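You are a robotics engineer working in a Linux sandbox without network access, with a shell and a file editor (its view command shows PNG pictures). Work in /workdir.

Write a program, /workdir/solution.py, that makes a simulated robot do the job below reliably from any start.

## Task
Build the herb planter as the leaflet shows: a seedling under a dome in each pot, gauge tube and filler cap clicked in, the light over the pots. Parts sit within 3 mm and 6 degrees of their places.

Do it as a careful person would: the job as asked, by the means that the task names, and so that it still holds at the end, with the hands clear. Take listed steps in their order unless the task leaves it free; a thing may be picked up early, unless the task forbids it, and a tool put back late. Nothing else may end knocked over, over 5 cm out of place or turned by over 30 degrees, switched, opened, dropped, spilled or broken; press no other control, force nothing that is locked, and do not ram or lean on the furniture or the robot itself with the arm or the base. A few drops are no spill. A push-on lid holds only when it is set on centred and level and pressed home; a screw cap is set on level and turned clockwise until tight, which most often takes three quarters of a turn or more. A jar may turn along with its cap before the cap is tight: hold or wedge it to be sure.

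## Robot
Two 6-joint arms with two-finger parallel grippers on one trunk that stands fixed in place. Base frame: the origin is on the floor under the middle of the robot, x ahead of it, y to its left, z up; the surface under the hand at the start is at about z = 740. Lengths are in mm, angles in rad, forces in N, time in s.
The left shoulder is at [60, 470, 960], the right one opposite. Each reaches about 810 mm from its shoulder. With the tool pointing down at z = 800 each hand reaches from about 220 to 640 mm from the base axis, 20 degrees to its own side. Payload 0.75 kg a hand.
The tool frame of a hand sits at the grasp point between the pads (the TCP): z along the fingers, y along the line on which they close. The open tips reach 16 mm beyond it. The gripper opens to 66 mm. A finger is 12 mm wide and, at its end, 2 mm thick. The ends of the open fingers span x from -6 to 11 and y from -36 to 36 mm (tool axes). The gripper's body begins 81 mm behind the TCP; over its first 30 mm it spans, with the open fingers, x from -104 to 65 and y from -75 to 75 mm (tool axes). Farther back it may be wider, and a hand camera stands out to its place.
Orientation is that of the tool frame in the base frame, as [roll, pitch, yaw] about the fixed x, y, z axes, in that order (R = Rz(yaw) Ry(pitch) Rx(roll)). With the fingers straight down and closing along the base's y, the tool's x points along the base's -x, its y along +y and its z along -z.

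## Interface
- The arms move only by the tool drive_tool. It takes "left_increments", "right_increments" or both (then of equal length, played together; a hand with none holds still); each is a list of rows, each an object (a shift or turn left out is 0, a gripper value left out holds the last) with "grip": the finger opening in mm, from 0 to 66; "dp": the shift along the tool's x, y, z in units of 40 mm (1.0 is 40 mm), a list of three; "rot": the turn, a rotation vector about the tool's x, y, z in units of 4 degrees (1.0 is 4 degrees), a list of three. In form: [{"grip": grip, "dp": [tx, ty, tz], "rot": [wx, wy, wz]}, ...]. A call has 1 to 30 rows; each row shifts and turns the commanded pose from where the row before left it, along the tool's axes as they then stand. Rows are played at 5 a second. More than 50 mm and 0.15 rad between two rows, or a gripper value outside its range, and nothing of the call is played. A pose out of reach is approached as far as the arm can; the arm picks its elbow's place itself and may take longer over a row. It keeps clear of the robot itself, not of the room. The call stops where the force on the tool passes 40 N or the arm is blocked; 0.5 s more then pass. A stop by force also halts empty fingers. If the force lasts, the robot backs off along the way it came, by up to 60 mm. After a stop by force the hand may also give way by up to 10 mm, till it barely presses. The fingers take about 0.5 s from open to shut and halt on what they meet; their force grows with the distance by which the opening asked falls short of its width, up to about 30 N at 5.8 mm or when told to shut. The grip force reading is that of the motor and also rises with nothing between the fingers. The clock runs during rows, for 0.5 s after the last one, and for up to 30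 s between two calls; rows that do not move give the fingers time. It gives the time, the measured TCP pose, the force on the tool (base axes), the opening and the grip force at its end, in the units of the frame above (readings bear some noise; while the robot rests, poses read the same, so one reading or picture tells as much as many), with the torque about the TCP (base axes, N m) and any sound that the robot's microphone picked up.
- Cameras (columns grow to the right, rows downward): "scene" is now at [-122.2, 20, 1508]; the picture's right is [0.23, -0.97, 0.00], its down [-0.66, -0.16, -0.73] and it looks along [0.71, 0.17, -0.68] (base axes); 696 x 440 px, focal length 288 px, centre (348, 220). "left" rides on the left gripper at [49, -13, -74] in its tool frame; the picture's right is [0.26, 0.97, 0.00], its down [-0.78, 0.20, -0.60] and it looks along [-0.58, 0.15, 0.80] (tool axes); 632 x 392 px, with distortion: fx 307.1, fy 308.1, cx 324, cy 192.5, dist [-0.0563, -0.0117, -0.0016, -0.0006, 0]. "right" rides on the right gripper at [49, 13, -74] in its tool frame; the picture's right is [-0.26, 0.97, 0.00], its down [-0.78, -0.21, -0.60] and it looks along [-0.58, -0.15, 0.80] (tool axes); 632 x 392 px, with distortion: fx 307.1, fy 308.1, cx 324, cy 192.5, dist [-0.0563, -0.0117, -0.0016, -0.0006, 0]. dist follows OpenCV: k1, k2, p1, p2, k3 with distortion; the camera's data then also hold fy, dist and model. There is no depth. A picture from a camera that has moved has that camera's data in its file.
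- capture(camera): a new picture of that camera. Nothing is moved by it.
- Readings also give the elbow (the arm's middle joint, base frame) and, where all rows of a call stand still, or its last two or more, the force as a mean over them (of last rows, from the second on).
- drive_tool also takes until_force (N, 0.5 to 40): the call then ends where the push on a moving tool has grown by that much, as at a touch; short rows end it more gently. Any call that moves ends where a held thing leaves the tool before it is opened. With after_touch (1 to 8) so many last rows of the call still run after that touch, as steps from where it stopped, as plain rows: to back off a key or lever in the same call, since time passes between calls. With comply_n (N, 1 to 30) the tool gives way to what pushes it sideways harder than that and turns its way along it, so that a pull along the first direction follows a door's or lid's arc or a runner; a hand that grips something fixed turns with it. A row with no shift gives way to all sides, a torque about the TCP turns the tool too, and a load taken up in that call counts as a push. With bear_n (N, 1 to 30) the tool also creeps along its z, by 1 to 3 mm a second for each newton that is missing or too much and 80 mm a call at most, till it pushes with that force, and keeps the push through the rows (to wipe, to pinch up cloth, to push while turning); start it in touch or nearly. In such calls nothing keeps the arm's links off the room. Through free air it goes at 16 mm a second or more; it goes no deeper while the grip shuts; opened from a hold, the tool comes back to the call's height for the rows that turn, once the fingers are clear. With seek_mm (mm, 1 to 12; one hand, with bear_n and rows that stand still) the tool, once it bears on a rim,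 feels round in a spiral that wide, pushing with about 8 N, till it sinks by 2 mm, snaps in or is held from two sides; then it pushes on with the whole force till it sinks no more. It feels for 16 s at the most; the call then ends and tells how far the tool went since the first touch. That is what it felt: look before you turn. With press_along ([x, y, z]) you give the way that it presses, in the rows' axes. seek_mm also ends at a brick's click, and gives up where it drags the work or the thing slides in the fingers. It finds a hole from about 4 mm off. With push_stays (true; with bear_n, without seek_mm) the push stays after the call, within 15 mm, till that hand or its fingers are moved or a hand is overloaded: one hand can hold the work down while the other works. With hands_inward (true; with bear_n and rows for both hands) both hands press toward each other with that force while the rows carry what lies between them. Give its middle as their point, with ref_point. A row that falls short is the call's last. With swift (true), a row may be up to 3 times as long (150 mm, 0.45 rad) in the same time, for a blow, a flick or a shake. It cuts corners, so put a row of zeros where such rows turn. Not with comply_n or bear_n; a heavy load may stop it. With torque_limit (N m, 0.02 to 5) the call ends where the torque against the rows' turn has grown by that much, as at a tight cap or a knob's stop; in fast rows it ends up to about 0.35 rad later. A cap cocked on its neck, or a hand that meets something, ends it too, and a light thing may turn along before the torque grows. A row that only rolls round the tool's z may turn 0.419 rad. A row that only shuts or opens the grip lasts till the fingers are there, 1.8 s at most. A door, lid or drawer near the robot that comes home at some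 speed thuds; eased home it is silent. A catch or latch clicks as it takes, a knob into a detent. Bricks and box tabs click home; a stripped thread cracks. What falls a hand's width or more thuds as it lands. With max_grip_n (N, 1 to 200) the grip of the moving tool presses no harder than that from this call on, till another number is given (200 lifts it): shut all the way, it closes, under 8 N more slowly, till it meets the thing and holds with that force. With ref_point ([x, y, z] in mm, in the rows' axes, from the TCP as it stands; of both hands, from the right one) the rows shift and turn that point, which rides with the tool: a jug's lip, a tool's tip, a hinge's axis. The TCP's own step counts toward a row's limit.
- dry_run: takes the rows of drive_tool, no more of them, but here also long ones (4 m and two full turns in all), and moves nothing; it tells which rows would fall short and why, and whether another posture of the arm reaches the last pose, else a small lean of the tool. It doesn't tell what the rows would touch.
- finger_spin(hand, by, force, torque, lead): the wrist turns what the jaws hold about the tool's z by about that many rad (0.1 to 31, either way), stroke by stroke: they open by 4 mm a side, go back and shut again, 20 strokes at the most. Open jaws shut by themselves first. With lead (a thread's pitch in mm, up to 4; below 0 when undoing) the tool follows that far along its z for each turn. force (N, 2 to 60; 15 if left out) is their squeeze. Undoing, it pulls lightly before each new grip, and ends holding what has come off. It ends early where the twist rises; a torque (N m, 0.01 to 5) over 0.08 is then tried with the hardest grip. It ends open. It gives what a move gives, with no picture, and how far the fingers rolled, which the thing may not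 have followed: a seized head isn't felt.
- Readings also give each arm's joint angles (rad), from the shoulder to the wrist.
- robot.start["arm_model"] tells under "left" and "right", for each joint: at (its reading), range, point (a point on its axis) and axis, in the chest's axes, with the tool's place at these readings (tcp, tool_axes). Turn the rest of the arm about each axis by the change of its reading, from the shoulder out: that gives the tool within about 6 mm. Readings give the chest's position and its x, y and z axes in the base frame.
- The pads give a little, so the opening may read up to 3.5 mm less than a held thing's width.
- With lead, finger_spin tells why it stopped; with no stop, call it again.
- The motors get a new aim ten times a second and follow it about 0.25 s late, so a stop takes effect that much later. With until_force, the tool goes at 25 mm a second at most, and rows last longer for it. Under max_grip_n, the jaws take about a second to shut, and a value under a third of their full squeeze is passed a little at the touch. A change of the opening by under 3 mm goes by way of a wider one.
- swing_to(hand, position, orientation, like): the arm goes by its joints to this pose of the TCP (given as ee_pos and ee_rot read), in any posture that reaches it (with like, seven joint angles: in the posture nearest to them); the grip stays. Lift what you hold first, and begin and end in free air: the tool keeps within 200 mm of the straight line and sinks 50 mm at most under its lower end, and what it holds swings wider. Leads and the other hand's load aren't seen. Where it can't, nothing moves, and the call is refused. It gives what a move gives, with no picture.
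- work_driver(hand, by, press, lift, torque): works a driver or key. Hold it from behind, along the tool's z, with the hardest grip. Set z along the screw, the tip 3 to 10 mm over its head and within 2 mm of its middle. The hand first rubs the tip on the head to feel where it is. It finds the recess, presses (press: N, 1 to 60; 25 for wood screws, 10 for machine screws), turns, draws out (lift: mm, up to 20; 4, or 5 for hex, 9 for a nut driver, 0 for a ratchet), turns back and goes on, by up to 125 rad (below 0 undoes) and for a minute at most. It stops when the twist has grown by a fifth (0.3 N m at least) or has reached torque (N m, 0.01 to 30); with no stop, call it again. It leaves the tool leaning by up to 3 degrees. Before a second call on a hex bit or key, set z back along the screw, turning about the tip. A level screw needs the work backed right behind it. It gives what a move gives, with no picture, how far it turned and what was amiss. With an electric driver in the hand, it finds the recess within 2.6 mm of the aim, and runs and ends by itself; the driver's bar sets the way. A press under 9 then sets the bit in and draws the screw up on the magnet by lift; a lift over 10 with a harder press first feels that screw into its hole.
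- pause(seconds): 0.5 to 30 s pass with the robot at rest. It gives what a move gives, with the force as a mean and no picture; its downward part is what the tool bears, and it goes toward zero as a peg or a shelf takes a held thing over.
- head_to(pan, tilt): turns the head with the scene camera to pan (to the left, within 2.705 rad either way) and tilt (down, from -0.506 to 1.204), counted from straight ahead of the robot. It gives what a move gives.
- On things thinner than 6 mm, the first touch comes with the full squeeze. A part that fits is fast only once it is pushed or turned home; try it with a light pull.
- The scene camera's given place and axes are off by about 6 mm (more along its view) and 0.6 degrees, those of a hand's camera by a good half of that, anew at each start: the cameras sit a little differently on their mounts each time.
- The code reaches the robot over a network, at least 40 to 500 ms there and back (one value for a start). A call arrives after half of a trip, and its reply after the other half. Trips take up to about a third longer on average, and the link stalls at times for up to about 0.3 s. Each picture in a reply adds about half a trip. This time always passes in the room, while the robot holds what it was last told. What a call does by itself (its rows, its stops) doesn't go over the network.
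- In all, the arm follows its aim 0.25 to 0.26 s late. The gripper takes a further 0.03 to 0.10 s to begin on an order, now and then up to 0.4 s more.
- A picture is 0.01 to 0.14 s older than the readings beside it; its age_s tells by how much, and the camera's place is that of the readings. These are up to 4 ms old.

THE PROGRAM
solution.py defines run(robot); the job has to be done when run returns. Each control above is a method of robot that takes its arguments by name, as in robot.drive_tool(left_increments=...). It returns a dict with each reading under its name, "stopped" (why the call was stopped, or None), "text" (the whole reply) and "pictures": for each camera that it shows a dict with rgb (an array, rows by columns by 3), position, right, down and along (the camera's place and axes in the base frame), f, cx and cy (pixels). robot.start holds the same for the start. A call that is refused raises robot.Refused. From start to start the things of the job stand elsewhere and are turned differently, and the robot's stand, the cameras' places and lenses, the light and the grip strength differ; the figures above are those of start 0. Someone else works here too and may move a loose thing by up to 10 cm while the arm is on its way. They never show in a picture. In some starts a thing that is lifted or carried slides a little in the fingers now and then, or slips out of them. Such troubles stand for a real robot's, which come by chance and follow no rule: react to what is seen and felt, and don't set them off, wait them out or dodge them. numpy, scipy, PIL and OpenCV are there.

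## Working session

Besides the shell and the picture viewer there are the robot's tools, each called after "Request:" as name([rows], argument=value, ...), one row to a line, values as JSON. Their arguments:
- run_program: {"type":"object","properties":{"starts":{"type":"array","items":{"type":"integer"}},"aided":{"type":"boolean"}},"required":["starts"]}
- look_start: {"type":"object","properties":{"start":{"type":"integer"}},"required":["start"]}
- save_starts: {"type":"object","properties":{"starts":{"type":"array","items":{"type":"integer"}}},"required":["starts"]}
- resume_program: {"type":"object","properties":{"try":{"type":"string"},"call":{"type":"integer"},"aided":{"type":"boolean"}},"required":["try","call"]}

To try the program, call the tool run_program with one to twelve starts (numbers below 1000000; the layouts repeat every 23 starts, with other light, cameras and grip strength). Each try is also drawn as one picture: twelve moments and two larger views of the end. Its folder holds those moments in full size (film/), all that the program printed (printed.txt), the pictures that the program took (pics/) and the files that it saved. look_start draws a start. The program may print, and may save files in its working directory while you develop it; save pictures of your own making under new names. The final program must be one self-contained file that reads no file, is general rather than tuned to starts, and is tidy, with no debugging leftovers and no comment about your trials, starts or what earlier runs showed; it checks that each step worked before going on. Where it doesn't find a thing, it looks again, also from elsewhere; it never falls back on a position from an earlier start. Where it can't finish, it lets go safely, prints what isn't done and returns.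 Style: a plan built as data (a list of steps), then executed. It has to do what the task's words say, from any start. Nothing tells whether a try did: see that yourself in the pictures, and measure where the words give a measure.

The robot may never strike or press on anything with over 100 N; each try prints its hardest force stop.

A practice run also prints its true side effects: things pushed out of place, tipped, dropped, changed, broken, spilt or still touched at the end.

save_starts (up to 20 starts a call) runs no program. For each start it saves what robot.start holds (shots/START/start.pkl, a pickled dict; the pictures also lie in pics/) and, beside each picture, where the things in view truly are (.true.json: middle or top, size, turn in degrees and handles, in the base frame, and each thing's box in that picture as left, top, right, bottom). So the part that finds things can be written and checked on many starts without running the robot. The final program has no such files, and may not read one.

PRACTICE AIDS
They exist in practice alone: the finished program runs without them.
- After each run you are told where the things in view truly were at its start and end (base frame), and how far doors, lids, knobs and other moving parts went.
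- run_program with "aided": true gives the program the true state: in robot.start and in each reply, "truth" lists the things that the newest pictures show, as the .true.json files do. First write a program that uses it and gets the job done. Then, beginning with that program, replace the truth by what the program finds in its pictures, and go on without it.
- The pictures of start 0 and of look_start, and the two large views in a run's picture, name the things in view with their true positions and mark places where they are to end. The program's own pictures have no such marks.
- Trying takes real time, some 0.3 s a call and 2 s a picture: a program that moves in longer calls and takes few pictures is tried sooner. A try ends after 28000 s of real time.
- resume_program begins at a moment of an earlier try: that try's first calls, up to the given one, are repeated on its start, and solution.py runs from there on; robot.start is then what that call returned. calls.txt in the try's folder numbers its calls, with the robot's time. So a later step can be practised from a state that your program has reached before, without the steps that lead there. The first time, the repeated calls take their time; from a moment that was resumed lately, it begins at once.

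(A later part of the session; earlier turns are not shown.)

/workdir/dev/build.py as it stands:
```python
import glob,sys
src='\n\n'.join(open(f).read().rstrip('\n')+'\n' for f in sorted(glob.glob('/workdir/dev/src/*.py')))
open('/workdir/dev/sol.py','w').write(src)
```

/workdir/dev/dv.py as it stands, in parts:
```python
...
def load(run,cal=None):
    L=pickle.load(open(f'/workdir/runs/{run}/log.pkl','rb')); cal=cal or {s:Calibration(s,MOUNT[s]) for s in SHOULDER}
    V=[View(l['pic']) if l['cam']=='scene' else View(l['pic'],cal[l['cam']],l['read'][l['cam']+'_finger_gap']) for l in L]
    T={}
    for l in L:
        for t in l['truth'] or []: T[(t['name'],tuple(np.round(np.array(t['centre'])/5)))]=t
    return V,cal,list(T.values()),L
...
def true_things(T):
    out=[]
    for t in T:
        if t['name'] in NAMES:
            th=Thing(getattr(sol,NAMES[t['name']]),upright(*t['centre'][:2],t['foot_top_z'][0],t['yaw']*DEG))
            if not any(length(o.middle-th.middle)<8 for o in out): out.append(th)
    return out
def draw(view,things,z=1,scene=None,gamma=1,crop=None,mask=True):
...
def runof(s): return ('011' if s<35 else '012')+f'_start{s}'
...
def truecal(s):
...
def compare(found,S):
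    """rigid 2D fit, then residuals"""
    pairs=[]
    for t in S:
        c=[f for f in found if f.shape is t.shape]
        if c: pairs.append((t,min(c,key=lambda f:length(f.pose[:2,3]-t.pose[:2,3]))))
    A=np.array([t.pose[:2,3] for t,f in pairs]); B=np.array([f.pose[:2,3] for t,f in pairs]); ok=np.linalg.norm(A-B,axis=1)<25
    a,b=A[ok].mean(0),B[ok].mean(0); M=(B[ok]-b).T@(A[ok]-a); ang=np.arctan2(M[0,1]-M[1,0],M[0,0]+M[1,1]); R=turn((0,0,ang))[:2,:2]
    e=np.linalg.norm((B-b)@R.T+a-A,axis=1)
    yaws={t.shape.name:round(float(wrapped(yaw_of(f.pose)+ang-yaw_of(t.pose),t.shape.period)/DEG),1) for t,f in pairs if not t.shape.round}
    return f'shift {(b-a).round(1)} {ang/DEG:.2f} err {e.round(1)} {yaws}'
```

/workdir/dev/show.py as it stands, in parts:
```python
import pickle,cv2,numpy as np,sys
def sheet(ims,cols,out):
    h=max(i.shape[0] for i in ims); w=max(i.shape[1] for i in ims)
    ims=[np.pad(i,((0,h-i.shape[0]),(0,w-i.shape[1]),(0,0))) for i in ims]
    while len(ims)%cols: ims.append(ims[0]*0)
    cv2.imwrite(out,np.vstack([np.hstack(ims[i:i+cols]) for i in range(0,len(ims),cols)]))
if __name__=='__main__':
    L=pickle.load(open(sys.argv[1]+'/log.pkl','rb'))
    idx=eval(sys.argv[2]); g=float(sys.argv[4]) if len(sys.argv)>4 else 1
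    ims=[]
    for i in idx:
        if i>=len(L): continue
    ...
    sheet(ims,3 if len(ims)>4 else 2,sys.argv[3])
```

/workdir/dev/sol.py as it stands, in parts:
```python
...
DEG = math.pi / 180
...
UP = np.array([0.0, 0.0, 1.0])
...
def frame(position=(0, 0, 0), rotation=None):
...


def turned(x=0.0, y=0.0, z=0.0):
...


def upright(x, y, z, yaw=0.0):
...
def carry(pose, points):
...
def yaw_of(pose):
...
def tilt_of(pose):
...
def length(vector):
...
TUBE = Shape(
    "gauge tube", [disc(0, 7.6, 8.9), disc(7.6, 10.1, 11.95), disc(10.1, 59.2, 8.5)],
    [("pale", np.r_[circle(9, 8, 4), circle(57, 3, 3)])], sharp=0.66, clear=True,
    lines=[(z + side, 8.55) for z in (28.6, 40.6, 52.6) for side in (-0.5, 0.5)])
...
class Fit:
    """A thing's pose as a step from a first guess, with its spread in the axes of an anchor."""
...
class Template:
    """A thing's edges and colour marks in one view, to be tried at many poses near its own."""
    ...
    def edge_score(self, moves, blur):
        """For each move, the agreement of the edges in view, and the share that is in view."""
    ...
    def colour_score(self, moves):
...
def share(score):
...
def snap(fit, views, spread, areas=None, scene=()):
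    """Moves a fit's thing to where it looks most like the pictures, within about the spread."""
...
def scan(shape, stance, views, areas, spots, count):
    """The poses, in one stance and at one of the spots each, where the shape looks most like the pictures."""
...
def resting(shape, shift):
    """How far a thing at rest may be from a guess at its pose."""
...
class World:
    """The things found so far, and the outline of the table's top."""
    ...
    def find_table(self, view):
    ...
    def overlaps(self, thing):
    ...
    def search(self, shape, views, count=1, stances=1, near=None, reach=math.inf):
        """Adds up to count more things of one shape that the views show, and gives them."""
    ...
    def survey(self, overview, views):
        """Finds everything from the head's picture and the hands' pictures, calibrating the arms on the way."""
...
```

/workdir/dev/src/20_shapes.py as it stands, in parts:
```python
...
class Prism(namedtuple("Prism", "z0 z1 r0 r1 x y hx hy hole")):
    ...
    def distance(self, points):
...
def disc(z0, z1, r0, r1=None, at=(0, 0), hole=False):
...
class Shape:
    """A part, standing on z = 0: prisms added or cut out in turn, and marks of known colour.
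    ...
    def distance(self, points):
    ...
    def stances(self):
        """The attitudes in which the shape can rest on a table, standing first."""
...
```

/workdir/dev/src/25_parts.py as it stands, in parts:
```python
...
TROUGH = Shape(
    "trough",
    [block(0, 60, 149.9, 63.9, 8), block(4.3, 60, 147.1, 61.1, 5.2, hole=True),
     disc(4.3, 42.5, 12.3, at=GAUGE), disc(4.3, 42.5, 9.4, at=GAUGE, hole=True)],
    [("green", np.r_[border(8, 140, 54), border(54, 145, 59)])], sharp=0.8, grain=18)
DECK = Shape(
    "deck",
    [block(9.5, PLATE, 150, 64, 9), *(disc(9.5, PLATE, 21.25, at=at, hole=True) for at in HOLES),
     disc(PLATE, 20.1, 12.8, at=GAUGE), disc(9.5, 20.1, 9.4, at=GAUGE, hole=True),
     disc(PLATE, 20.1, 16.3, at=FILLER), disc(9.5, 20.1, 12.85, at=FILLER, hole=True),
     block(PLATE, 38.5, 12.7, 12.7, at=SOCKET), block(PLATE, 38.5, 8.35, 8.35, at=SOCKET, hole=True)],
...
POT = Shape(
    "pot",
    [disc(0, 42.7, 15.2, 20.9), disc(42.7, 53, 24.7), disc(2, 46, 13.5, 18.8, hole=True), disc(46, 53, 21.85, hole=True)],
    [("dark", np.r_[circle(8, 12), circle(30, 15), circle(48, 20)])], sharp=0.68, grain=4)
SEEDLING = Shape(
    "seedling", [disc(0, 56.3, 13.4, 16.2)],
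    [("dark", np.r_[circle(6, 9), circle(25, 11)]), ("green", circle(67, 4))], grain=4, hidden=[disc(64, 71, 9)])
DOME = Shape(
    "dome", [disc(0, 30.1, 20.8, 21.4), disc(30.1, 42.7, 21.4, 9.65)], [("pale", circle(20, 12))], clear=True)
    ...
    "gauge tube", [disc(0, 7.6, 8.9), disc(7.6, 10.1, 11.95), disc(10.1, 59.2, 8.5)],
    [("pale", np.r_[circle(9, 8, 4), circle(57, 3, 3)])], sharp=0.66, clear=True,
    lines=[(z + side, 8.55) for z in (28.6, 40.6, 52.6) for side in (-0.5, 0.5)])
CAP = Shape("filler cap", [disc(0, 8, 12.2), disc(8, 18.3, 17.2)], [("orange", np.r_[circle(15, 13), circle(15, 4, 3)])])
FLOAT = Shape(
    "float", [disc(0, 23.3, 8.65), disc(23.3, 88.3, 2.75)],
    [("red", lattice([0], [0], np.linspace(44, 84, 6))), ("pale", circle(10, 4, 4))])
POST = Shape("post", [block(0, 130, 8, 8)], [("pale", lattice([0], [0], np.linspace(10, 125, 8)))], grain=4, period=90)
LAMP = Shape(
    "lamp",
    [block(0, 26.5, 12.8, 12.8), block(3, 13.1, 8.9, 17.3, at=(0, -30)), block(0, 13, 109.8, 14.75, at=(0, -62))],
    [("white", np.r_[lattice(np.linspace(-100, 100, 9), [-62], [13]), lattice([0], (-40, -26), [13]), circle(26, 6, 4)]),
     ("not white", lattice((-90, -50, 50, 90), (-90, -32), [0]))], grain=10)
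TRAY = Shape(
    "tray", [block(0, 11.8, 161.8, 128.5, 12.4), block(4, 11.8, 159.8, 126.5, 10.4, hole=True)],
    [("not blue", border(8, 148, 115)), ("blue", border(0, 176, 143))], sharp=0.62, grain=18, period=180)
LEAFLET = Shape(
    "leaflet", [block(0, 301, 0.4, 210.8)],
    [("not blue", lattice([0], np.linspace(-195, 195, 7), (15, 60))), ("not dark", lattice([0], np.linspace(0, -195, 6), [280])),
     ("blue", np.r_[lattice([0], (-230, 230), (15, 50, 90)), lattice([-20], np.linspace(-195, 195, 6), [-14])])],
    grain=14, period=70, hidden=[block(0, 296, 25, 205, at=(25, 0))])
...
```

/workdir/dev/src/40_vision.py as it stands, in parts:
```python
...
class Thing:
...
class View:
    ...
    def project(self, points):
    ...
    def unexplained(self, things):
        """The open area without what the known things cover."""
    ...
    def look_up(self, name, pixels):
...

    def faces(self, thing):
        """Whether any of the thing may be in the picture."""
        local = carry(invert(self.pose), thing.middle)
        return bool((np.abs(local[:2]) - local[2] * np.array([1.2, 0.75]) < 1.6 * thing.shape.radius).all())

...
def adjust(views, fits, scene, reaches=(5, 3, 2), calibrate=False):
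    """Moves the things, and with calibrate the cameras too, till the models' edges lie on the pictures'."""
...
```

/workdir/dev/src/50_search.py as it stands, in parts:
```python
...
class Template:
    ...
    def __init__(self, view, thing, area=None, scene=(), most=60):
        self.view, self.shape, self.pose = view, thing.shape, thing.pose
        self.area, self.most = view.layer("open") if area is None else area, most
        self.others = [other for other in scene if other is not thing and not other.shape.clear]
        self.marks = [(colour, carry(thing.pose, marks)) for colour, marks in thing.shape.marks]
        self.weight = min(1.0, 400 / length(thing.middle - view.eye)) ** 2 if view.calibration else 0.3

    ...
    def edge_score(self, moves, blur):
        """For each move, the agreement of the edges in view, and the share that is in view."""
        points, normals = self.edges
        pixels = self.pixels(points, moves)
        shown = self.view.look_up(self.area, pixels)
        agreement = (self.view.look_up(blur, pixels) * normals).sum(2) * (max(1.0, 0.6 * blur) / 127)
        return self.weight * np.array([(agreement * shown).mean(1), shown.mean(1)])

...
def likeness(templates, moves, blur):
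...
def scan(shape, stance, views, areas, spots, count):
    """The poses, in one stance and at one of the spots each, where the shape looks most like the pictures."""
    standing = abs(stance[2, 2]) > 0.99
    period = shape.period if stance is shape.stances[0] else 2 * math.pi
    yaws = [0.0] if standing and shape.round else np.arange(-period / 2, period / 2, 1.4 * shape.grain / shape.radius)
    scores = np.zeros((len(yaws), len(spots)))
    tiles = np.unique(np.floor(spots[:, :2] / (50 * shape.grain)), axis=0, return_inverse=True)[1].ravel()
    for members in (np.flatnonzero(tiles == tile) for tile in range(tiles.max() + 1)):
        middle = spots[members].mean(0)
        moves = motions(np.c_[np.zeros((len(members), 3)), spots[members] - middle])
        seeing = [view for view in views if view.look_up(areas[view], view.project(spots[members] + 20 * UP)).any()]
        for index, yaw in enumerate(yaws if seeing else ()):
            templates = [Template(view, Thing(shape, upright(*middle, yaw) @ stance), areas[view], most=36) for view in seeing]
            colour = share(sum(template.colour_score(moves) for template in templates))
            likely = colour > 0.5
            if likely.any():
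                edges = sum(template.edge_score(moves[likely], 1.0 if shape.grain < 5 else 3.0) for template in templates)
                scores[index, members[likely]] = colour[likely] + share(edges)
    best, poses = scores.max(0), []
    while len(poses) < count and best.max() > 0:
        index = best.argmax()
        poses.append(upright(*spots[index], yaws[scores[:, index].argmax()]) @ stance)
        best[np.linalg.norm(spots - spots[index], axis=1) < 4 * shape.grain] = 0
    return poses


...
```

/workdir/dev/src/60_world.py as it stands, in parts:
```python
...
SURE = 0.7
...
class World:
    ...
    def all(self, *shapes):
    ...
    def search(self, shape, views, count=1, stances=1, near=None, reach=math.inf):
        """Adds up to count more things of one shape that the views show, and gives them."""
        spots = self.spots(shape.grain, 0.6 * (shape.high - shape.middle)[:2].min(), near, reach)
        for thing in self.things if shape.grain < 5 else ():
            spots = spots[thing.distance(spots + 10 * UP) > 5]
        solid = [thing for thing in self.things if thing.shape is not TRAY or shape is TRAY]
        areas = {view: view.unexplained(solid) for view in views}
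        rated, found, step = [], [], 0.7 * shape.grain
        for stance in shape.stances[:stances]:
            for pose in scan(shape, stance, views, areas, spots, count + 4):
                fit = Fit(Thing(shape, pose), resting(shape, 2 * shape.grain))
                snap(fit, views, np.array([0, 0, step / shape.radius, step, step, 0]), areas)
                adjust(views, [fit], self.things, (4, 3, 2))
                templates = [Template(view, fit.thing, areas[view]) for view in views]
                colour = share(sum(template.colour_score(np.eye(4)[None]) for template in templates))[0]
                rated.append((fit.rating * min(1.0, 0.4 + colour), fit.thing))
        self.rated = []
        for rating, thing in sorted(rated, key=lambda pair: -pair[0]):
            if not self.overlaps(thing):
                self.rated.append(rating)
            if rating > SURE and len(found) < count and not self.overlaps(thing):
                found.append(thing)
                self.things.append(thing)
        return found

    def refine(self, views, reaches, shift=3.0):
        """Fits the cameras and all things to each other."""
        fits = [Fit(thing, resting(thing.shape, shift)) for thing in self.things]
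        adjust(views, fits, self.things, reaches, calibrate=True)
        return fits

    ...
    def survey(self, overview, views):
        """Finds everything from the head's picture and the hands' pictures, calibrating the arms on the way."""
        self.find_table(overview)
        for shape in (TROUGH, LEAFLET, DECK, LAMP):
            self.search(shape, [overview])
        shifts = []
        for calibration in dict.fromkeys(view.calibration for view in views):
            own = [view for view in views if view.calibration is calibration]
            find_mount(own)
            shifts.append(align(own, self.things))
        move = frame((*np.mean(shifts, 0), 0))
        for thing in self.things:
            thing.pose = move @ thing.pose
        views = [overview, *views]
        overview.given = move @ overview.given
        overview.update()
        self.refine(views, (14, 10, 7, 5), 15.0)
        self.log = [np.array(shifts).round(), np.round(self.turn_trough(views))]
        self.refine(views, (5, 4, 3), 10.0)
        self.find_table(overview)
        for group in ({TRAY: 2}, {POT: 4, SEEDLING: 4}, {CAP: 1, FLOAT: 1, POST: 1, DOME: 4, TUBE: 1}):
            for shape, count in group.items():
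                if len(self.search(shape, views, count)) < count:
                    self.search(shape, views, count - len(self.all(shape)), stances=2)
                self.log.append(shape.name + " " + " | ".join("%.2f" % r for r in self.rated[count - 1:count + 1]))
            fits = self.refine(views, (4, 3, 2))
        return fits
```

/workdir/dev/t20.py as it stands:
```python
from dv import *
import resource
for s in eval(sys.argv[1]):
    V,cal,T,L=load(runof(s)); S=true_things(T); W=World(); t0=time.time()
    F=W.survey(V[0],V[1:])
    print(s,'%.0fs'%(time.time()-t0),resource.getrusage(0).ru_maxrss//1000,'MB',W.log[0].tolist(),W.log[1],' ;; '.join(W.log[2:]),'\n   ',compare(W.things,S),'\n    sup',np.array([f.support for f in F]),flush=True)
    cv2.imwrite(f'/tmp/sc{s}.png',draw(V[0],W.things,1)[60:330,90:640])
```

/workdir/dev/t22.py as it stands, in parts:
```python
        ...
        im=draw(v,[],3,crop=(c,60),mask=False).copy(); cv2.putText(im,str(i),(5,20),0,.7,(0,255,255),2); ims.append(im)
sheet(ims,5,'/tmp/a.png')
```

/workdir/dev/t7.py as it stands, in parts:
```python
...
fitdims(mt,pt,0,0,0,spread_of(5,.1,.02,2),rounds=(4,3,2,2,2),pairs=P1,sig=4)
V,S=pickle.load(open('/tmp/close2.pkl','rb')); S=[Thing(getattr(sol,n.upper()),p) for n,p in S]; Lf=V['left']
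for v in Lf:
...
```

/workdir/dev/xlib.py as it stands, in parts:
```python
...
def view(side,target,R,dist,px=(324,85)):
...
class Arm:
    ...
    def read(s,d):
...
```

```bash
cd /workdir/dev; cat > t23.py <<'E'
from dv import *
V,S,sup=truecal(42); W=World(); W.find_table(V[0]); W.things=S
spots=W.spots(3,5,np.array([545,-425]),90)
for thing in S: spots = spots[thing.distance(spots + 10 * UP) > 5]
areas={v:v.unexplained(S) for v in V}; t0=time.time()
P=scan(TUBE,TUBE.stances[1],V,areas,spots,4); print(time.time()-t0); ims=[]
for p in P[:2]:
  for q in (p,frame(p[:3,3]*0)@frame(carry(p,TUBE.middle))@turned(z=np.pi)@frame(-carry(p,TUBE.middle))@p):
    f=Fit(Thing(TUBE,q),resting(TUBE,6)); snap(f,V,np.array([0,0,.1,2,2,0]),areas); adjust(V,[f],S,(4,3,2))
    T=[Template(v,f.thing,areas[v]) for v in V if v.faces(f.thing)]
    print(f.thing.middle,yaw_of(f.thing.pose@turned(y=-np.pi/2))/DEG,f.support,f.seen,f.rating,share(sum(t.colour_score(np.eye(4)[None]) for t in T)),share(sum(t.edge_score(np.eye(4)[None],1.) for t in T)))
    if p is P[0]: ims+=[draw(V[i],[f.thing],4,crop=(f.thing.middle,50),mask=False) for i in (7,8,10)]
sheet(ims,3,'/tmp/a.png')
E
python t23.py
```

```text
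1.1598007678985596
[ 490.82 -347.26  750.55] -139.7251611036671 0.2936970734401495 594.3067707372945 0.4427605556647357 [0.97] [0.28]
[ 494.37 -354.59  750.54] 43.70404471343755 0.3456606911535262 607.3752417133953 0.5211541903574579 [0.96] [0.15]
[ 562.85 -377.73  750.56] -87.86701343191041 0.5504848554577194 358.20729310425537 0.8271406279125434 [0.97] [0.17]
[ 560.2  -381.18  750.49] 93.62380764454451 0.4778136051944772 434.89320990712935 0.7190001684062002 [0.89] [0.09]
```

View /tmp/a.png

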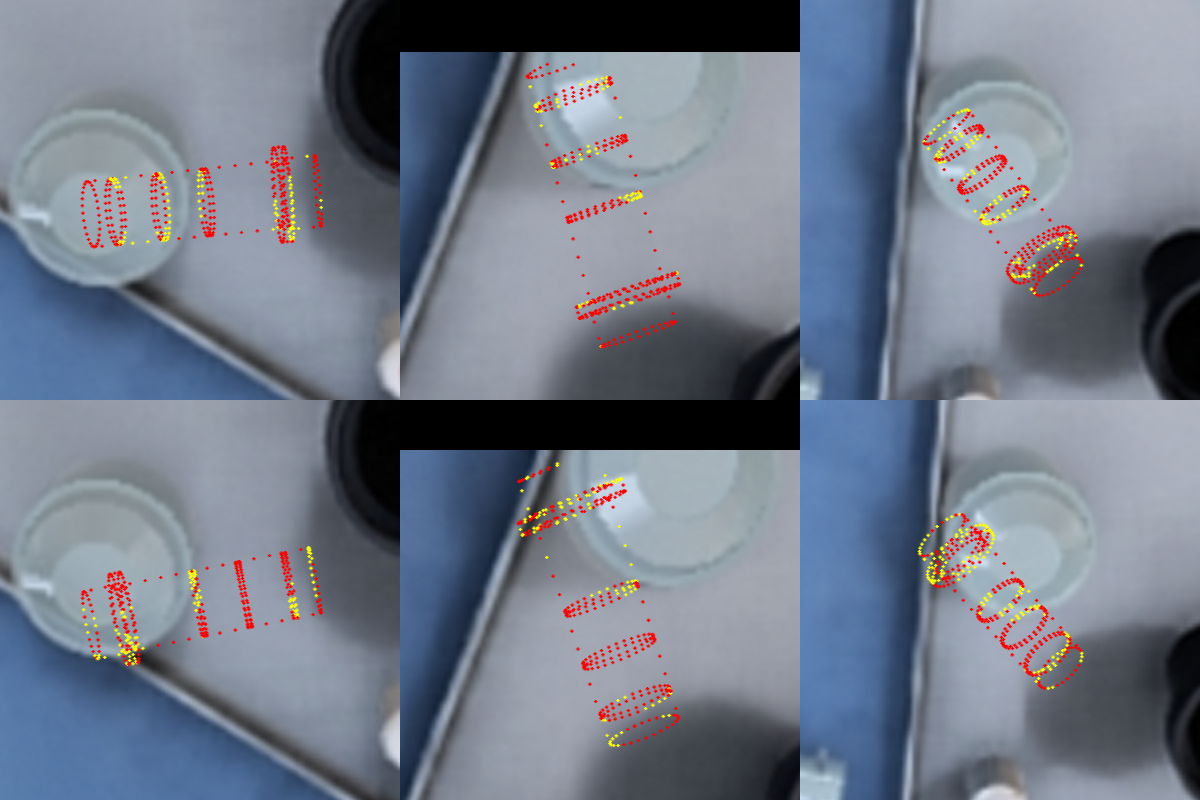

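```bash
cd /workdir/dev; cat > t23.py <<'E'
from dv import *
def variants():
    P=[disc(0, 7.6, 8.9), disc(7.6, 10.1, 11.95), disc(10.1, 59.2, 8.5)]
    M=TUBE.marks
    two=[(z + side, 8.55) for z in (28.6, 40.6, 52.6) for side in (-0.5, 0.5)]
    wide=[(z + side, 8.55) for z in (28.6, 40.6, 52.6) for side in (-0.9, 0.9)]
    yield 'clear2',Shape('t',P,M,clear=True,lines=two)
    yield 'opaque2',Shape('t',P,M,lines=two)
    yield 'opaqueW',Shape('t',P,M,lines=wide)
    yield 'opaque0',Shape('t',P,M)
    yield 'clear0',Shape('t',P,M,clear=True)
V,S,sup=truecal(42); c=np.array([560,-437,740.])
V2,S2,_=truecal(23); 
Vc,Sc=pickle.load(open('/tmp/close2.pkl','rb')) if 0 else (None,None)
ims=[]
for n,sh in variants():
    best=None
    for yaw in (80,100,-80,-100):
        f=Fit(Thing(sh,upright(*c,yaw*DEG)@TUBE.stances[1]),resting(TUBE,10)); sc=snap(f,V,np.array([0,0,.2,10,10,0])); adjust(V,[f],S,(4,3,2))
        T=[Template(v,f.thing) for v in V if v.faces(f.thing)]; r=(f.support,f.seen,share(sum(t.colour_score(np.eye(4)[None]) for t in T))[0],share(sum(t.edge_score(np.eye(4)[None],1.) for t in T))[0])
        print(n,yaw,f.thing.middle,np.array(r))
        if best is None or r[0]>best[0]: best=(r[0],f.thing)
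    ims.append(draw(V[8],[best[1]],4,crop=(best[1].middle,45),mask=False))
    f=Fit(Thing(sh,upright(355,-313,744)),resting(TUBE,3)); adjust(V2,[f],S2,(3,2,2)); T=[Template(v,f.thing) for v in V2 if v.faces(f.thing)]
    print(n,'upright',f.thing.middle,f.support,f.seen,share(sum(t.edge_score(np.eye(4)[None],1.) for t in T))[0])
    ims.append(draw(V2[7],[f.thing],4,crop=(f.thing.middle,45),mask=False))
sheet(ims[::2]+ims[1::2],5,'/tmp/a.png')
E
python t23.py
```

```text
clear2 80 [ 562.08 -436.93  750.48] [  0.55 502.35   0.92  -0.01]
clear2 100 [ 562.14 -436.97  750.49] [  0.55 502.51   0.91  -0.02]
clear2 -80 [ 559.67 -430.26  750.42] [  0.67 508.71   0.99   0.06]
clear2 -100 [ 559.91 -429.8   750.37] [  0.69 507.32   0.99   0.06]
clear2 upright [ 355.44 -313.62  773.63] 0.5151617321866999 593.8442762392738 0.2254811839062891
opaque2 80 [ 561.67 -431.5   750.56] [  0.58 311.85   0.95   0.1 ]
opaque2 100 [ 559.87 -430.79  750.54] [  0.59 324.84   0.95   0.1 ]
opaque2 -80 [ 559.77 -429.58  750.4 ] [  0.71 324.5    0.99   0.26]
opaque2 -100 [ 559.92 -429.53  750.38] [  0.73 323.09   0.99   0.25]
opaque2 upright [ 356.18 -313.52  773.63] 0.5277254722349 352.9064235723835 0.3925817017519026
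opaqueW 80 [ 559.9  -430.64  750.52] [  0.59 323.8    0.96   0.11]
opaqueW 100 [ 559.92 -430.51  750.52] [  0.59 323.4    0.95   0.11]
opaqueW -80 [ 559.03 -430.17  750.38] [  0.67 326.74   0.99   0.26]
opaqueW -100 [ 559.73 -430.42  750.42] [  0.72 322.41   0.99   0.25]
opaqueW upright [ 356.2  -313.5   773.66] 0.5271711725012748 352.91880774136996 0.39358219915863185
opaque0 80 [ 562.04 -437.29  750.48] [  0.56 220.57   0.91   0.26]
opaque0 100 [ 559.86 -430.75  750.52] [  0.58 224.53   0.95   0.25]
opaque0 -80 [ 559.82 -429.82  750.43] [  0.69 217.72   0.99   0.28]
opaque0 -100 [ 559.85 -429.8   750.43] [  0.69 217.83   0.99   0.27]
opaque0 upright [ 355.58 -313.65  773.59] 0.4642158630015659 203.4976205017838 0.3694694586226918
clear0 80 [ 559.29 -436.9   750.49] [  0.58 323.98   0.93   0.23]
clear0 100 [ 559.4  -436.49  750.46] [  0.6  323.3    0.95   0.2 ]
clear0 -80 [ 560.45 -422.72  750.51] [  0.54 306.92   0.97   0.24]
clear0 -100 [ 560.5  -422.74  750.52] [  0.53 306.54   0.97   0.24]
clear0 upright [ 354.98 -313.35  773.6 ] 0.47944994858914736 333.81433691852567 0.2498606060794007
```

View /tmp/a.png

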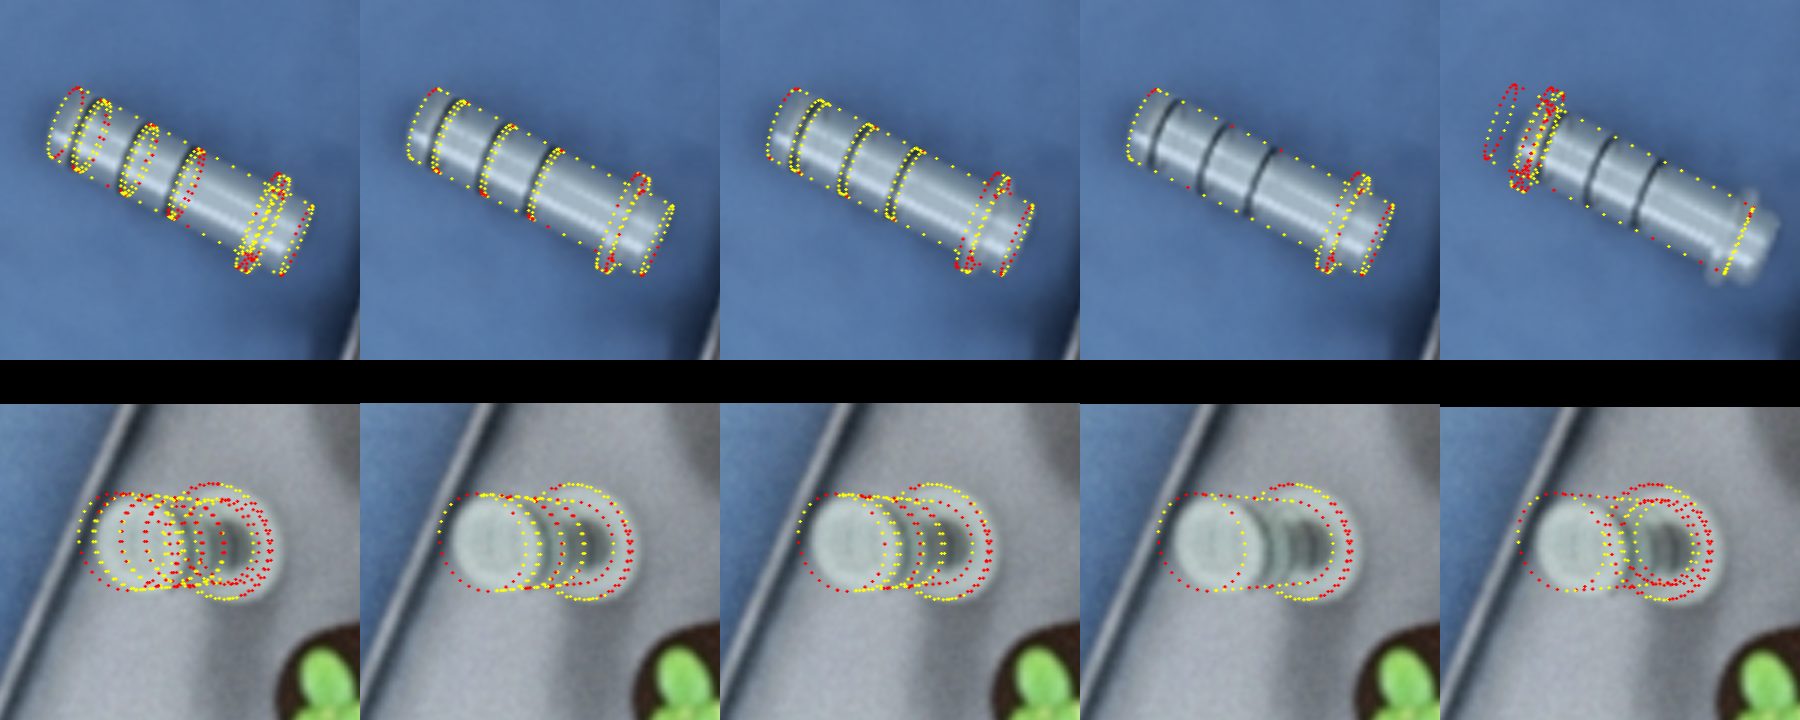

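```bash
cd /workdir/dev; python - <<'E'
s=open('src/25_parts.py').read()
s=s.replace("sharp=0.66, clear=True,","sharp=0.72,")
open('src/25_parts.py','w').write(s)
s=open('src/50_search.py').read()
s=s.replace("= colour[likely] + share(edges)","= np.minimum(colour[likely], 0.85) + share(edges)")
s=s.replace("(agreement * shown).mean(1)","(np.maximum(agreement, -0.1) * shown).mean(1)")
open('src/50_search.py','w').write(s)
E
cat > t23.py <<'E'
from dv import *
V,S,sup=truecal(42); W=World(); W.find_table(V[0]); W.things=S
for g in (upright(481.5,-250,740,-.8*DEG),upright(491.5,403,740,-3.6*DEG)): S.append(Thing(TRAY,g))
for sh in (LAMP,LEAFLET,CAP): W.search(sh,V[:1] if sh is LEAFLET else V)
spots=W.spots(3,5,np.array([545,-325]),250)
for thing in S: spots = spots[thing.distance(spots + 10 * UP) > 5]
areas={v:v.unexplained([t for t in S if t.shape is not TRAY]) for v in V}; t0=time.time()
P=scan(TUBE,TUBE.stances[1],V,areas,spots,8); print(time.time()-t0); ims=[]
for q in P:
    f=Fit(Thing(TUBE,q),resting(TUBE,6)); snap(f,V,np.array([0,0,.1,2,2,0]),areas); adjust(V,[f],S,(4,3,2))
    T=[Template(v,f.thing,areas[v]) for v in V if v.faces(f.thing)]
    print(f.thing.middle,round(yaw_of(f.thing.pose@turned(y=-np.pi/2))/DEG),np.array([f.support,f.seen,f.rating]),share(sum(t.colour_score(np.eye(4)[None]) for t in T)),share(sum(t.edge_score(np.eye(4)[None],1.) for t in T)),W.overlaps(f.thing))
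E
python t23.py
```

```text
20.927715063095093
[ 590.25 -242.13  754.49] -54 [  0.3  370.39   0.41] [0.96] [0.3] True
[ 561.97 -400.18  750.46] -91 [  0.63 327.47   0.86] [0.88] [0.29] False
[ 517.06 -287.13  754.5 ] -148 [  0.3  198.56   0.41] [0.97] [0.24] True
[ 517.44 -305.5   754.55] 35 [  0.29 274.77   0.4 ] [0.93] [0.23] True
[ 559.92 -429.52  750.38] -95 [  0.73 323.03   1.  ] [0.99] [0.33] False
[ 528.58 -318.19  754.54] 61 [  0.29 305.75   0.4 ] [0.9] [0.25] False
[ 597.29 -248.3   754.51] -54 [  0.28 360.25   0.39] [0.95] [0.26] True
[ 623.63 -355.37  754.52] 82 [  0.33 294.57   0.46] [0.89] [0.22] False
```

```bash
cd /workdir/dev; python - <<'E'
s=open('src/50_search.py').read()
s=s.replace('''        seeing = [view for view in views if view.look_up(areas[view], view.project(spots[members] + 20 * UP)).any()]
''','''        worth = {view: view.look_up(areas[view], view.project(spots[members] + 20 * UP)).mean() * view.weight(middle) for view in views}
        seeing = sorted((view for view in views if worth[view]), key=worth.get)[-6:]
''')
s=s.replace("self.weight = min(1.0, 400 / length(thing.middle - view.eye)) ** 2 if view.calibration else 0.3","self.weight = view.weight(thing.middle)")
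open('src/50_search.py','w').write(s)
s=open('src/40_vision.py').read()
s=s.replace('''    def faces(self, thing):''','''    def weight(self, point):
        """How much this picture counts for what stands at a point."""
        return min(1.0, 400 / length(point - self.eye)) ** 2 if self.calibration else 0.3

    def faces(self, thing):''')
open('src/40_vision.py','w').write(s)
s=open('src/60_world.py').read()
a=s.index("        rated, found, step"); b=s.index("    def refine(")
s=s[:a]+'''        rated, found, step = [], [], 0.7 * shape.grain
        for stance in shape.stances[:stances] if len(spots) else ():
            for pose in scan(shape, stance, views, areas, spots, count + 7):
                fit = Fit(Thing(shape, pose), resting(shape, 2 * shape.grain))
                snap(fit, views, np.array([0, 0, step / shape.radius, step, step, 0]), areas)
                if not self.overlaps(fit.thing):
                    adjust(views, [fit], self.things, (4, 3, 2))
                    templates = [Template(view, fit.thing, areas[view]) for view in views]
                    rated.append((fit.rating + likeness(templates, np.eye(4)[None], 1.0)[0], fit))
        self.rated = []
        for merit, fit in sorted(rated, key=lambda pair: -pair[0]):
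            if not self.overlaps(fit.thing):
                self.rated.append((merit, fit.rating))
            if fit.rating > SURE and len(found) < count and not self.overlaps(fit.thing):
                found.append(fit.thing)
                self.things.append(fit.thing)
        return found

'''+s[b:]
a=s.index("        for group in ({TRAY")
s=s[:a]+'''        for group in ((TRAY,), (POT, SEEDLING), (CAP, FLOAT, POST, DOME, TUBE)):
            for shape in group:
                self.search(shape, views, STOCK[shape])
                self.log.append(shape.name[-4:] + " " + "|".join("%.2f %.2f" % r for r in self.rated[STOCK[shape] - 1:STOCK[shape] + 1]))
            fits = self.refine(views, (4, 3, 2))
        self.things = [fit.thing for fit in fits if fit.rating > SURE]
        if self.missing():
            self.log.append("MISSING " + str([shape.name for shape in self.missing()]))
            self.complete(views)
            fits = self.refine(views, (4, 3, 2))
        return fits

    def missing(self):
        return [shape for shape, count in STOCK.items() if len(self.all(shape)) < count]

    def complete(self, views, near=None, reach=math.inf):
        """Looks for what is missing, also lying down or upside down."""
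        for shape in self.missing():
            self.search(shape, views, STOCK[shape] - len(self.all(shape)), len(shape.stances), near, reach)
'''
open('src/60_world.py','w').write(s)
s=open('src/25_parts.py').read()
s+="STOCK = {TROUGH: 1, LEAFLET: 1, DECK: 1, LAMP: 1, TRAY: 2, POT: 4, SEEDLING: 4, CAP: 1, FLOAT: 1, POST: 1, DOME: 4, TUBE: 1}\n"
open('src/25_parts.py','w').write(s)
E
sed -i "s/'\\\\n    sup',np.array(\[f.support for f in F\])/'minrating',min((round(float(f.rating),2),f.thing.shape.name) for f in F),len(F)/" t20.py; sed -i "s/return f'shift {(b-a).round(1)} {ang\/DEG:.2f} err {e.round(1)} {yaws}'/return f'maxerr {e.max():.1f} {list(yaws.values())}'/" dv.py; sed -i "s/'\\\\n   ',compare/compare/" t20.py
(timeout 575 python t20.py "range(23,46,2)" > /tmp/o0 &  timeout 575 python t20.py "range(24,46,2)" > /tmp/o1; wait); cat /tmp/o0 /tmp/o1 | sed 's/ ;; / /g' | cut -c1-330
```

```text
23 34s 231 MB [[-20.0, 1.0], [-23.0, -5.0]] [167.  60.] tray 2.69 1.04|2.32 0.87 pot 2.54 0.93 ling 2.66 1.00  cap 2.43 0.92 loat 2.59 1.01|1.38 0.37 post 2.34 1.04|1.49 0.38 dome 2.38 0.96|1.59 0.37 tube 2.50 1.05|1.81 0.61 maxerr 0.9 [-0.2, -0.2, 0.2] minrating (0.89, 'filler cap') 22
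25 34s 247 MB [[-4.0, -8.0], [-1.0, -2.0]] [180.  28.] tray 2.84 1.17|2.20 0.86 pot 2.55 0.96|1.32 0.43 ling 2.72 1.01  cap 2.72 1.05 loat 2.51 0.99|1.43 0.45 post 2.62 1.04|2.11 0.75 dome 2.53 1.00|1.50 0.35 tube 2.63 1.12|1.54 0.36 maxerr 0.8 [-0.5, -0.2, -0.1] minrating (0.98, 'pot') 22
27 33s 251 MB [[10.0, -6.0], [-0.0, -0.0]] [174.  66.] tray 2.77 1.15|2.53 1.14 pot 2.54 0.99|1.44 0.52 ling 2.59 1.00  cap 2.80 0.97 loat 2.53 1.01|1.42 0.53 post 2.45 1.04|1.75 0.51 dome 2.41 0.98|1.73 0.56 tube 2.58 1.07|1.61 0.55 maxerr 0.9 [-0.4, -0.3, 0.8] minrating (0.96, 'filler cap') 22
29 34s 253 MB [[-10.0, 4.0], [-5.0, -0.0]] [ 52. 189.] tray 2.62 1.10|2.15 0.93 pot 2.44 0.87 ling 2.57 0.98  cap 2.57 1.00 loat 2.55 1.00|1.42 0.35 post 2.61 1.04|1.74 0.47 dome 2.34 0.85|1.63 0.45 tube 2.53 1.11|1.69 0.60 maxerr 1.0 [-0.1, -0.2, 0.2] minrating (0.86, 'dome') 22
31 33s 253 MB [[-3.0, -4.0], [-15.0, -3.0]] [183.  41.] tray 2.80 1.14|2.48 0.98 pot 2.45 0.89|1.35 0.39 ling 2.66 0.96  cap 2.67 0.96 loat 2.56 1.00|1.02 0.15 post 2.51 1.01|1.59 0.41 dome 2.40 1.00|1.53 0.36 tube 2.60 1.07|1.59 0.49 maxerr 0.8 [-0.1, -0.1, 0.2] minrating (0.96, 'dome') 22
33 32s 255 MB [[9.0, -3.0], [-1.0, -11.0]] [179.  58.] tray 2.75 1.14|2.40 0.94 pot 2.52 0.96 ling 2.61 1.00  cap 2.65 0.97 loat 2.57 1.01|1.53 0.48 post 2.44 1.02|1.66 0.48 dome 2.30 0.94|1.58 0.46 tube 2.56 1.06|1.61 0.57 maxerr 0.9 [0.5, 0.5, 0.4] minrating (0.94, 'dome') 22
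35 31s 255 MB [[2.0, -10.0], [-0.0, -10.0]] [214.  36.] tray 2.77 1.11|2.44 0.86 pot 2.61 1.09|1.51 0.53 ling 2.60 0.97  cap 2.84 1.01 loat 2.61 1.05|1.53 0.40 post 2.64 1.02|2.14 0.75 dome 2.44 0.95|1.60 0.38 tube 2.55 1.06|1.51 0.44 maxerr 0.8 [-0.5, -0.2, -0.6] minrating (0.96, 'dome') 22
37 32s 255 MB [[-5.0, 12.0], [-3.0, 15.0]] [ 42. 200.] tray 2.68 1.11|2.48 1.05 pot 2.57 0.97|1.34 0.44 ling 2.51 0.90  cap 2.51 0.78 loat 2.62 1.05|1.50 0.49 post 2.58 1.03|1.95 0.73 dome 2.45 0.99|1.70 0.52 tube 2.64 1.16 maxerr 0.8 [-0.3, -0.1, 0.2] minrating (0.76, 'filler cap') 22
39 50s 256 MB [[1.0, -4.0], [2.0, -16.0]] [ 57. 105.] tray 2.67 0.98|2.47 1.10 pot 2.47 0.94|1.54 0.65 ling 1.94 0.57  cap 2.75 1.02 loat 2.57 1.02|1.43 0.44 post 2.41 0.92|2.01 0.80 dome 2.34 0.88|1.57 0.40 tube 2.64 1.09|1.02 0.69 MISSING ['seedling'] maxerr 1.6 [0.4, -0.3, -0.0] minrating (0.93, 'dome') 22
41 34s 256 MB [[1.0, -2.0], [6.0, 4.0]] [ 49. 202.] tray 2.86 1.18|2.23 1.01 pot 2.58 1.01|1.39 0.45 ling 2.65 0.98  cap 2.82 1.02 loat 2.60 1.06|1.43 0.42 post 2.54 1.07|1.71 0.50 dome 2.53 1.03|1.67 0.46 tube 2.58 1.11|1.82 0.68 maxerr 0.8 [0.2, 0.5, 0.1] minrating (0.96, 'filler cap') 22
43 33s 256 MB [[-1.0, 6.0], [7.0, 8.0]] [193.  80.] tray 2.78 1.11|2.33 0.93 pot 2.57 1.04|1.33 0.42 ling 2.71 1.03  cap 2.63 1.07 loat 2.57 1.04|1.47 0.39 post 2.48 0.95|1.99 0.63 dome 2.43 0.97|1.78 0.53 tube 2.65 1.18|1.64 0.53 maxerr 0.8 [-0.5, -0.0, -0.3] minrating (0.97, 'dome') 22
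45 35s 256 MB [[-2.0, -1.0], [1.0, -3.0]] [201.  45.] tray 2.71 1.08|2.41 0.94 pot 2.59 0.97|1.37 0.46 ling 2.72 1.05  cap 2.78 1.00 loat 2.51 0.98|1.35 0.35 post 2.36 0.99|1.65 0.45 dome 2.41 0.93|1.60 0.41 tube 2.55 1.01|1.57 0.35 maxerr 0.8 [0.2, -0.1, -0.0] minrating (0.94, 'filler cap') 22
24 36s 228 MB [[7.0, 1.0], [7.0, -14.0]] [193.  46.] tray 2.77 1.17|2.38 0.96 pot 2.59 1.09|1.62 0.65 ling 2.62 1.00  cap 2.75 1.01 loat 2.58 1.02|1.46 0.45 post 2.65 1.06|1.69 0.52 dome 2.40 0.97|1.63 0.52 tube 2.61 1.11|1.59 0.55 maxerr 0.6 [-0.3, -0.3, -0.8] minrating (0.97, 'dome') 22
26 35s 238 MB [[-0.0, 1.0], [4.0, -5.0]] [176.  57.] tray 2.69 1.05|2.40 0.96 pot 2.60 1.04 ling 2.74 1.06|1.13 0.42  cap 2.67 1.01 loat 2.59 1.00|1.42 0.46 post 2.53 1.02|1.46 0.38 dome 2.50 0.93|1.62 0.44 tube 2.57 1.09|1.62 0.57 maxerr 1.0 [-0.1, 0.5, 0.3] minrating (0.93, 'dome') 22
28 33s 251 MB [[-9.0, -9.0], [5.0, -13.0]] [151.  49.] tray 2.75 1.08|2.45 0.98 pot 2.54 1.01|1.23 0.36 ling 2.60 0.96  cap 2.74 0.96 loat 2.54 1.03|1.29 0.23 post 2.47 1.00|2.00 0.65 dome 2.50 1.02|1.66 0.43 tube 2.44 1.03|1.45 0.38 maxerr 0.8 [0.2, 0.3, 0.5] minrating (0.93, 'deck') 22
30 34s 251 MB [[3.0, -3.0], [12.0, 8.0]] [143.  61.] tray 2.75 1.11|2.48 1.00 pot 2.60 1.03|1.42 0.57 ling 2.59 1.00  cap 2.82 0.99 loat 2.54 1.02|1.49 0.47 post 2.62 1.03|2.11 0.77 dome 2.47 1.00|1.55 0.34 tube 2.58 1.07|1.60 0.57 maxerr 0.8 [-0.3, 0.4, 0.3] minrating (0.96, 'filler cap') 22
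32 35s 253 MB [[-12.0, 4.0], [-22.0, -10.0]] [193.  70.] tray 2.75 1.08|2.53 1.05 pot 2.60 1.07|1.43 0.52 ling 2.46 0.81  cap 2.78 1.03 loat 2.58 1.01|1.38 0.44 post 2.54 0.99|1.60 0.45 dome 2.40 0.93|1.68 0.49 tube 2.51 1.06|1.81 0.61 maxerr 0.7 [0.0, -0.1, -0.2] minrating (0.92, 'filler cap') 22
34 32s 253 MB [[-0.0, -10.0], [10.0, -10.0]] [220.  18.] tray 2.70 1.04|2.38 0.99 pot 2.58 1.04|1.46 0.46 ling 2.61 0.94|1.01 0.34  cap 2.65 1.02 loat 2.58 1.02 post 2.46 1.01|2.11 0.84 dome 2.30 1.01|1.50 0.36 tube 2.61 1.10 maxerr 1.5 [0.0, 0.0, -0.0] minrating (1.01, 'dome') 22
36 32s 253 MB [[-2.0, -12.0], [-9.0, -24.0]] [200.  53.] tray 2.62 0.96|2.45 1.00 pot 2.48 0.98|1.36 0.44 ling 2.62 0.97|1.06 0.38  cap 2.65 0.95 loat 2.53 1.00|1.17 0.34 post 2.49 1.03|1.63 0.47 dome 2.49 0.94|1.64 0.45 tube 2.58 1.13|1.67 0.62 maxerr 1.1 [-0.2, -0.2, -0.2] minrating (0.92, 'filler cap') 22
38 33s 254 MB [[-5.0, 1.0], [7.0, 0.0]] [165.  35.] tray 2.75 1.13|2.40 0.97 pot 2.49 0.89|1.33 0.41 ling 2.50 0.88  cap 2.72 0.94 loat 2.48 0.94 post 2.42 0.95|1.63 0.55 dome 2.29 0.95|1.73 0.44 tube 2.49 1.04|1.67 0.44 maxerr 1.1 [-0.5, -0.3, -0.2] minrating (0.91, 'dome') 22
40 34s 257 MB [[2.0, 3.0], [-20.0, 7.0]] [159.  49.] tray 2.72 1.15|2.34 0.92 pot 2.42 0.96|1.31 0.47 ling 2.66 0.99  cap 2.74 0.95 loat 2.58 1.00|1.40 0.42 post 2.55 0.99|2.00 0.62 dome 2.40 0.96|1.72 0.46 tube 2.53 1.03|1.57 0.69 maxerr 1.0 [0.5, -0.4, -0.4] minrating (0.89, 'filler cap') 22
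42 66s 273 MB [[-16.0, -9.0], [-5.0, -21.0]] [128.  73.] tray 2.72 1.05|2.34 1.10 pot 2.52 1.02|1.40 0.47 ling 2.54 0.87  cap 2.46 0.91 loat 2.61 1.04|1.23 0.43 post 2.61 1.02|1.41 0.33 dome 2.39 0.92|1.54 0.29 tube 1.52 0.42|1.50 0.43 MISSING ['gauge tube'] maxerr 0.9 [0.3, 0.4, -0.0] minrating (0.82, 'gauge tube') 22
44 36s 273 MB [[-6.0, 6.0], [-11.0, -8.0]] [ 25. 190.] tray 2.76 1.07|2.38 0.84 pot 2.55 1.09|1.29 0.42 ling 2.63 1.00  cap 2.81 1.00 loat 2.56 1.00|1.71 0.50 post 2.41 1.04|2.08 0.69 dome 2.40 0.91|1.84 0.50 tube 2.57 1.06|2.01 0.65 maxerr 1.2 [-0.2, -0.1, 0.0] minrating (0.71, 'leaflet') 22
```

```bash
cd /workdir/dev; cat > t24.py <<'E'
from dv import *
s=int(sys.argv[1]); V,cal,T,L=load(runof(s)); S=true_things(T); W=World()
old=World.refine; n=[0]
def refine(self,views,reaches,shift=3.0):
    pre=compare(self.things,S)
    F=old(self,views,reaches,shift); n[0]+=1
    print(pre,'->',compare(self.things,S),[(f.thing.shape.name[:4],round(float(f.rating),2)) for f in F][:8],[(t.pose[2,3].round(1),round(tilt_of(t.pose)/DEG,1)) for t in self.things[1:4]])
    for c in cal.values(): print('   ',c.side,c.values[:6]/DEG,c.values[9:12]/DEG,c.values[12:15])
    if n[0]==2: sheet([draw(V[i],self.things,1,gamma=.8) for i in (0,1,2,4,6,11,12,13,15)],3,'/tmp/a.png')
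    if n[0]==4: sys.exit()
    return F
World.refine=refine
W.survey(V[0],V[1:])
E
python t24.py 39
```

```text
maxerr 5.4 [-179.5, 0.3] -> maxerr 0.2 [-179.8, -0.3] [('trou', 0.87), ('leaf', 1.06), ('deck', 0.92), ('lamp', 0.94)] [(np.float64(746.0), 30.5), (np.float64(742.5), 3.3), (np.float64(742.3), 0.1)]
    left [ 0.61  0.04  0.2  -1.35 -0.39  1.1 ] [-0.1   0.01 -0.05] [0.11 1.55 0.07]
    right [ 0.66  0.07 -0.27 -1.96 -0.2  -1.09] [0.22 0.38 0.06] [ 0.55 -1.79  0.03]
maxerr 0.2 [0.2, -0.3] -> maxerr 0.6 [0.3, -0.3] [('trou', 1.02), ('leaf', 1.15), ('deck', 0.94), ('lamp', 0.94)] [(np.float64(746.9), 30.5), (np.float64(743.2), 3.6), (np.float64(743.4), 0.4)]
    left [ 0.42  0.03 -0.09 -1.33  0.04  1.08] [-0.06  0.12 -0.04] [-0.39 -0.52 -0.8 ]
    right [ 0.66  0.04 -0.29 -1.96  0.11 -1.1 ] [0.23 0.37 0.06] [ 0.7  -0.64  0.73]
maxerr 0.6 [0.3, -0.3] -> maxerr 0.5 [0.3, -0.3] [('trou', 1.04), ('leaf', 1.14), ('deck', 0.89), ('lamp', 1.04), ('tray', 1.13), ('tray', 1.12)] [(np.float64(745.7), 30.6), (np.float64(741.8), 4.0), (np.float64(743.1), 0.4)]
    left [ 0.41  0.07 -0.19 -1.37  0.13  1.07] [-0.17  0.31 -0.03] [ 0.03 -0.55 -0.7 ]
    right [ 0.67 -0.04 -0.23 -2.09  0.06 -1.13] [-0.05  0.37  0.06] [0.34 0.5  0.89]
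maxerr 414.9 [0.4, -0.2] -> maxerr 414.7 [0.4, -0.3] [('trou', 1.02), ('leaf', 1.15), ('deck', 0.9), ('lamp', 1.02), ('tray', 1.17), ('tray', 1.12), ('pot', 1.06), ('pot', 1.08)] [(np.float64(745.2), 30.6), (np.float64(742.6), 4.1), (np.float64(743.4), 0.3)]
    left [ 0.37 -0.04 -0.15 -1.31  0.17  1.05] [-0.1   0.29 -0.03] [-0.09 -1.09 -1.14]
    right [ 0.68  0.01  0.06 -2.22 -0.15 -1.06] [-0.01  0.2   0.06] [0.23 1.04 0.12]
```

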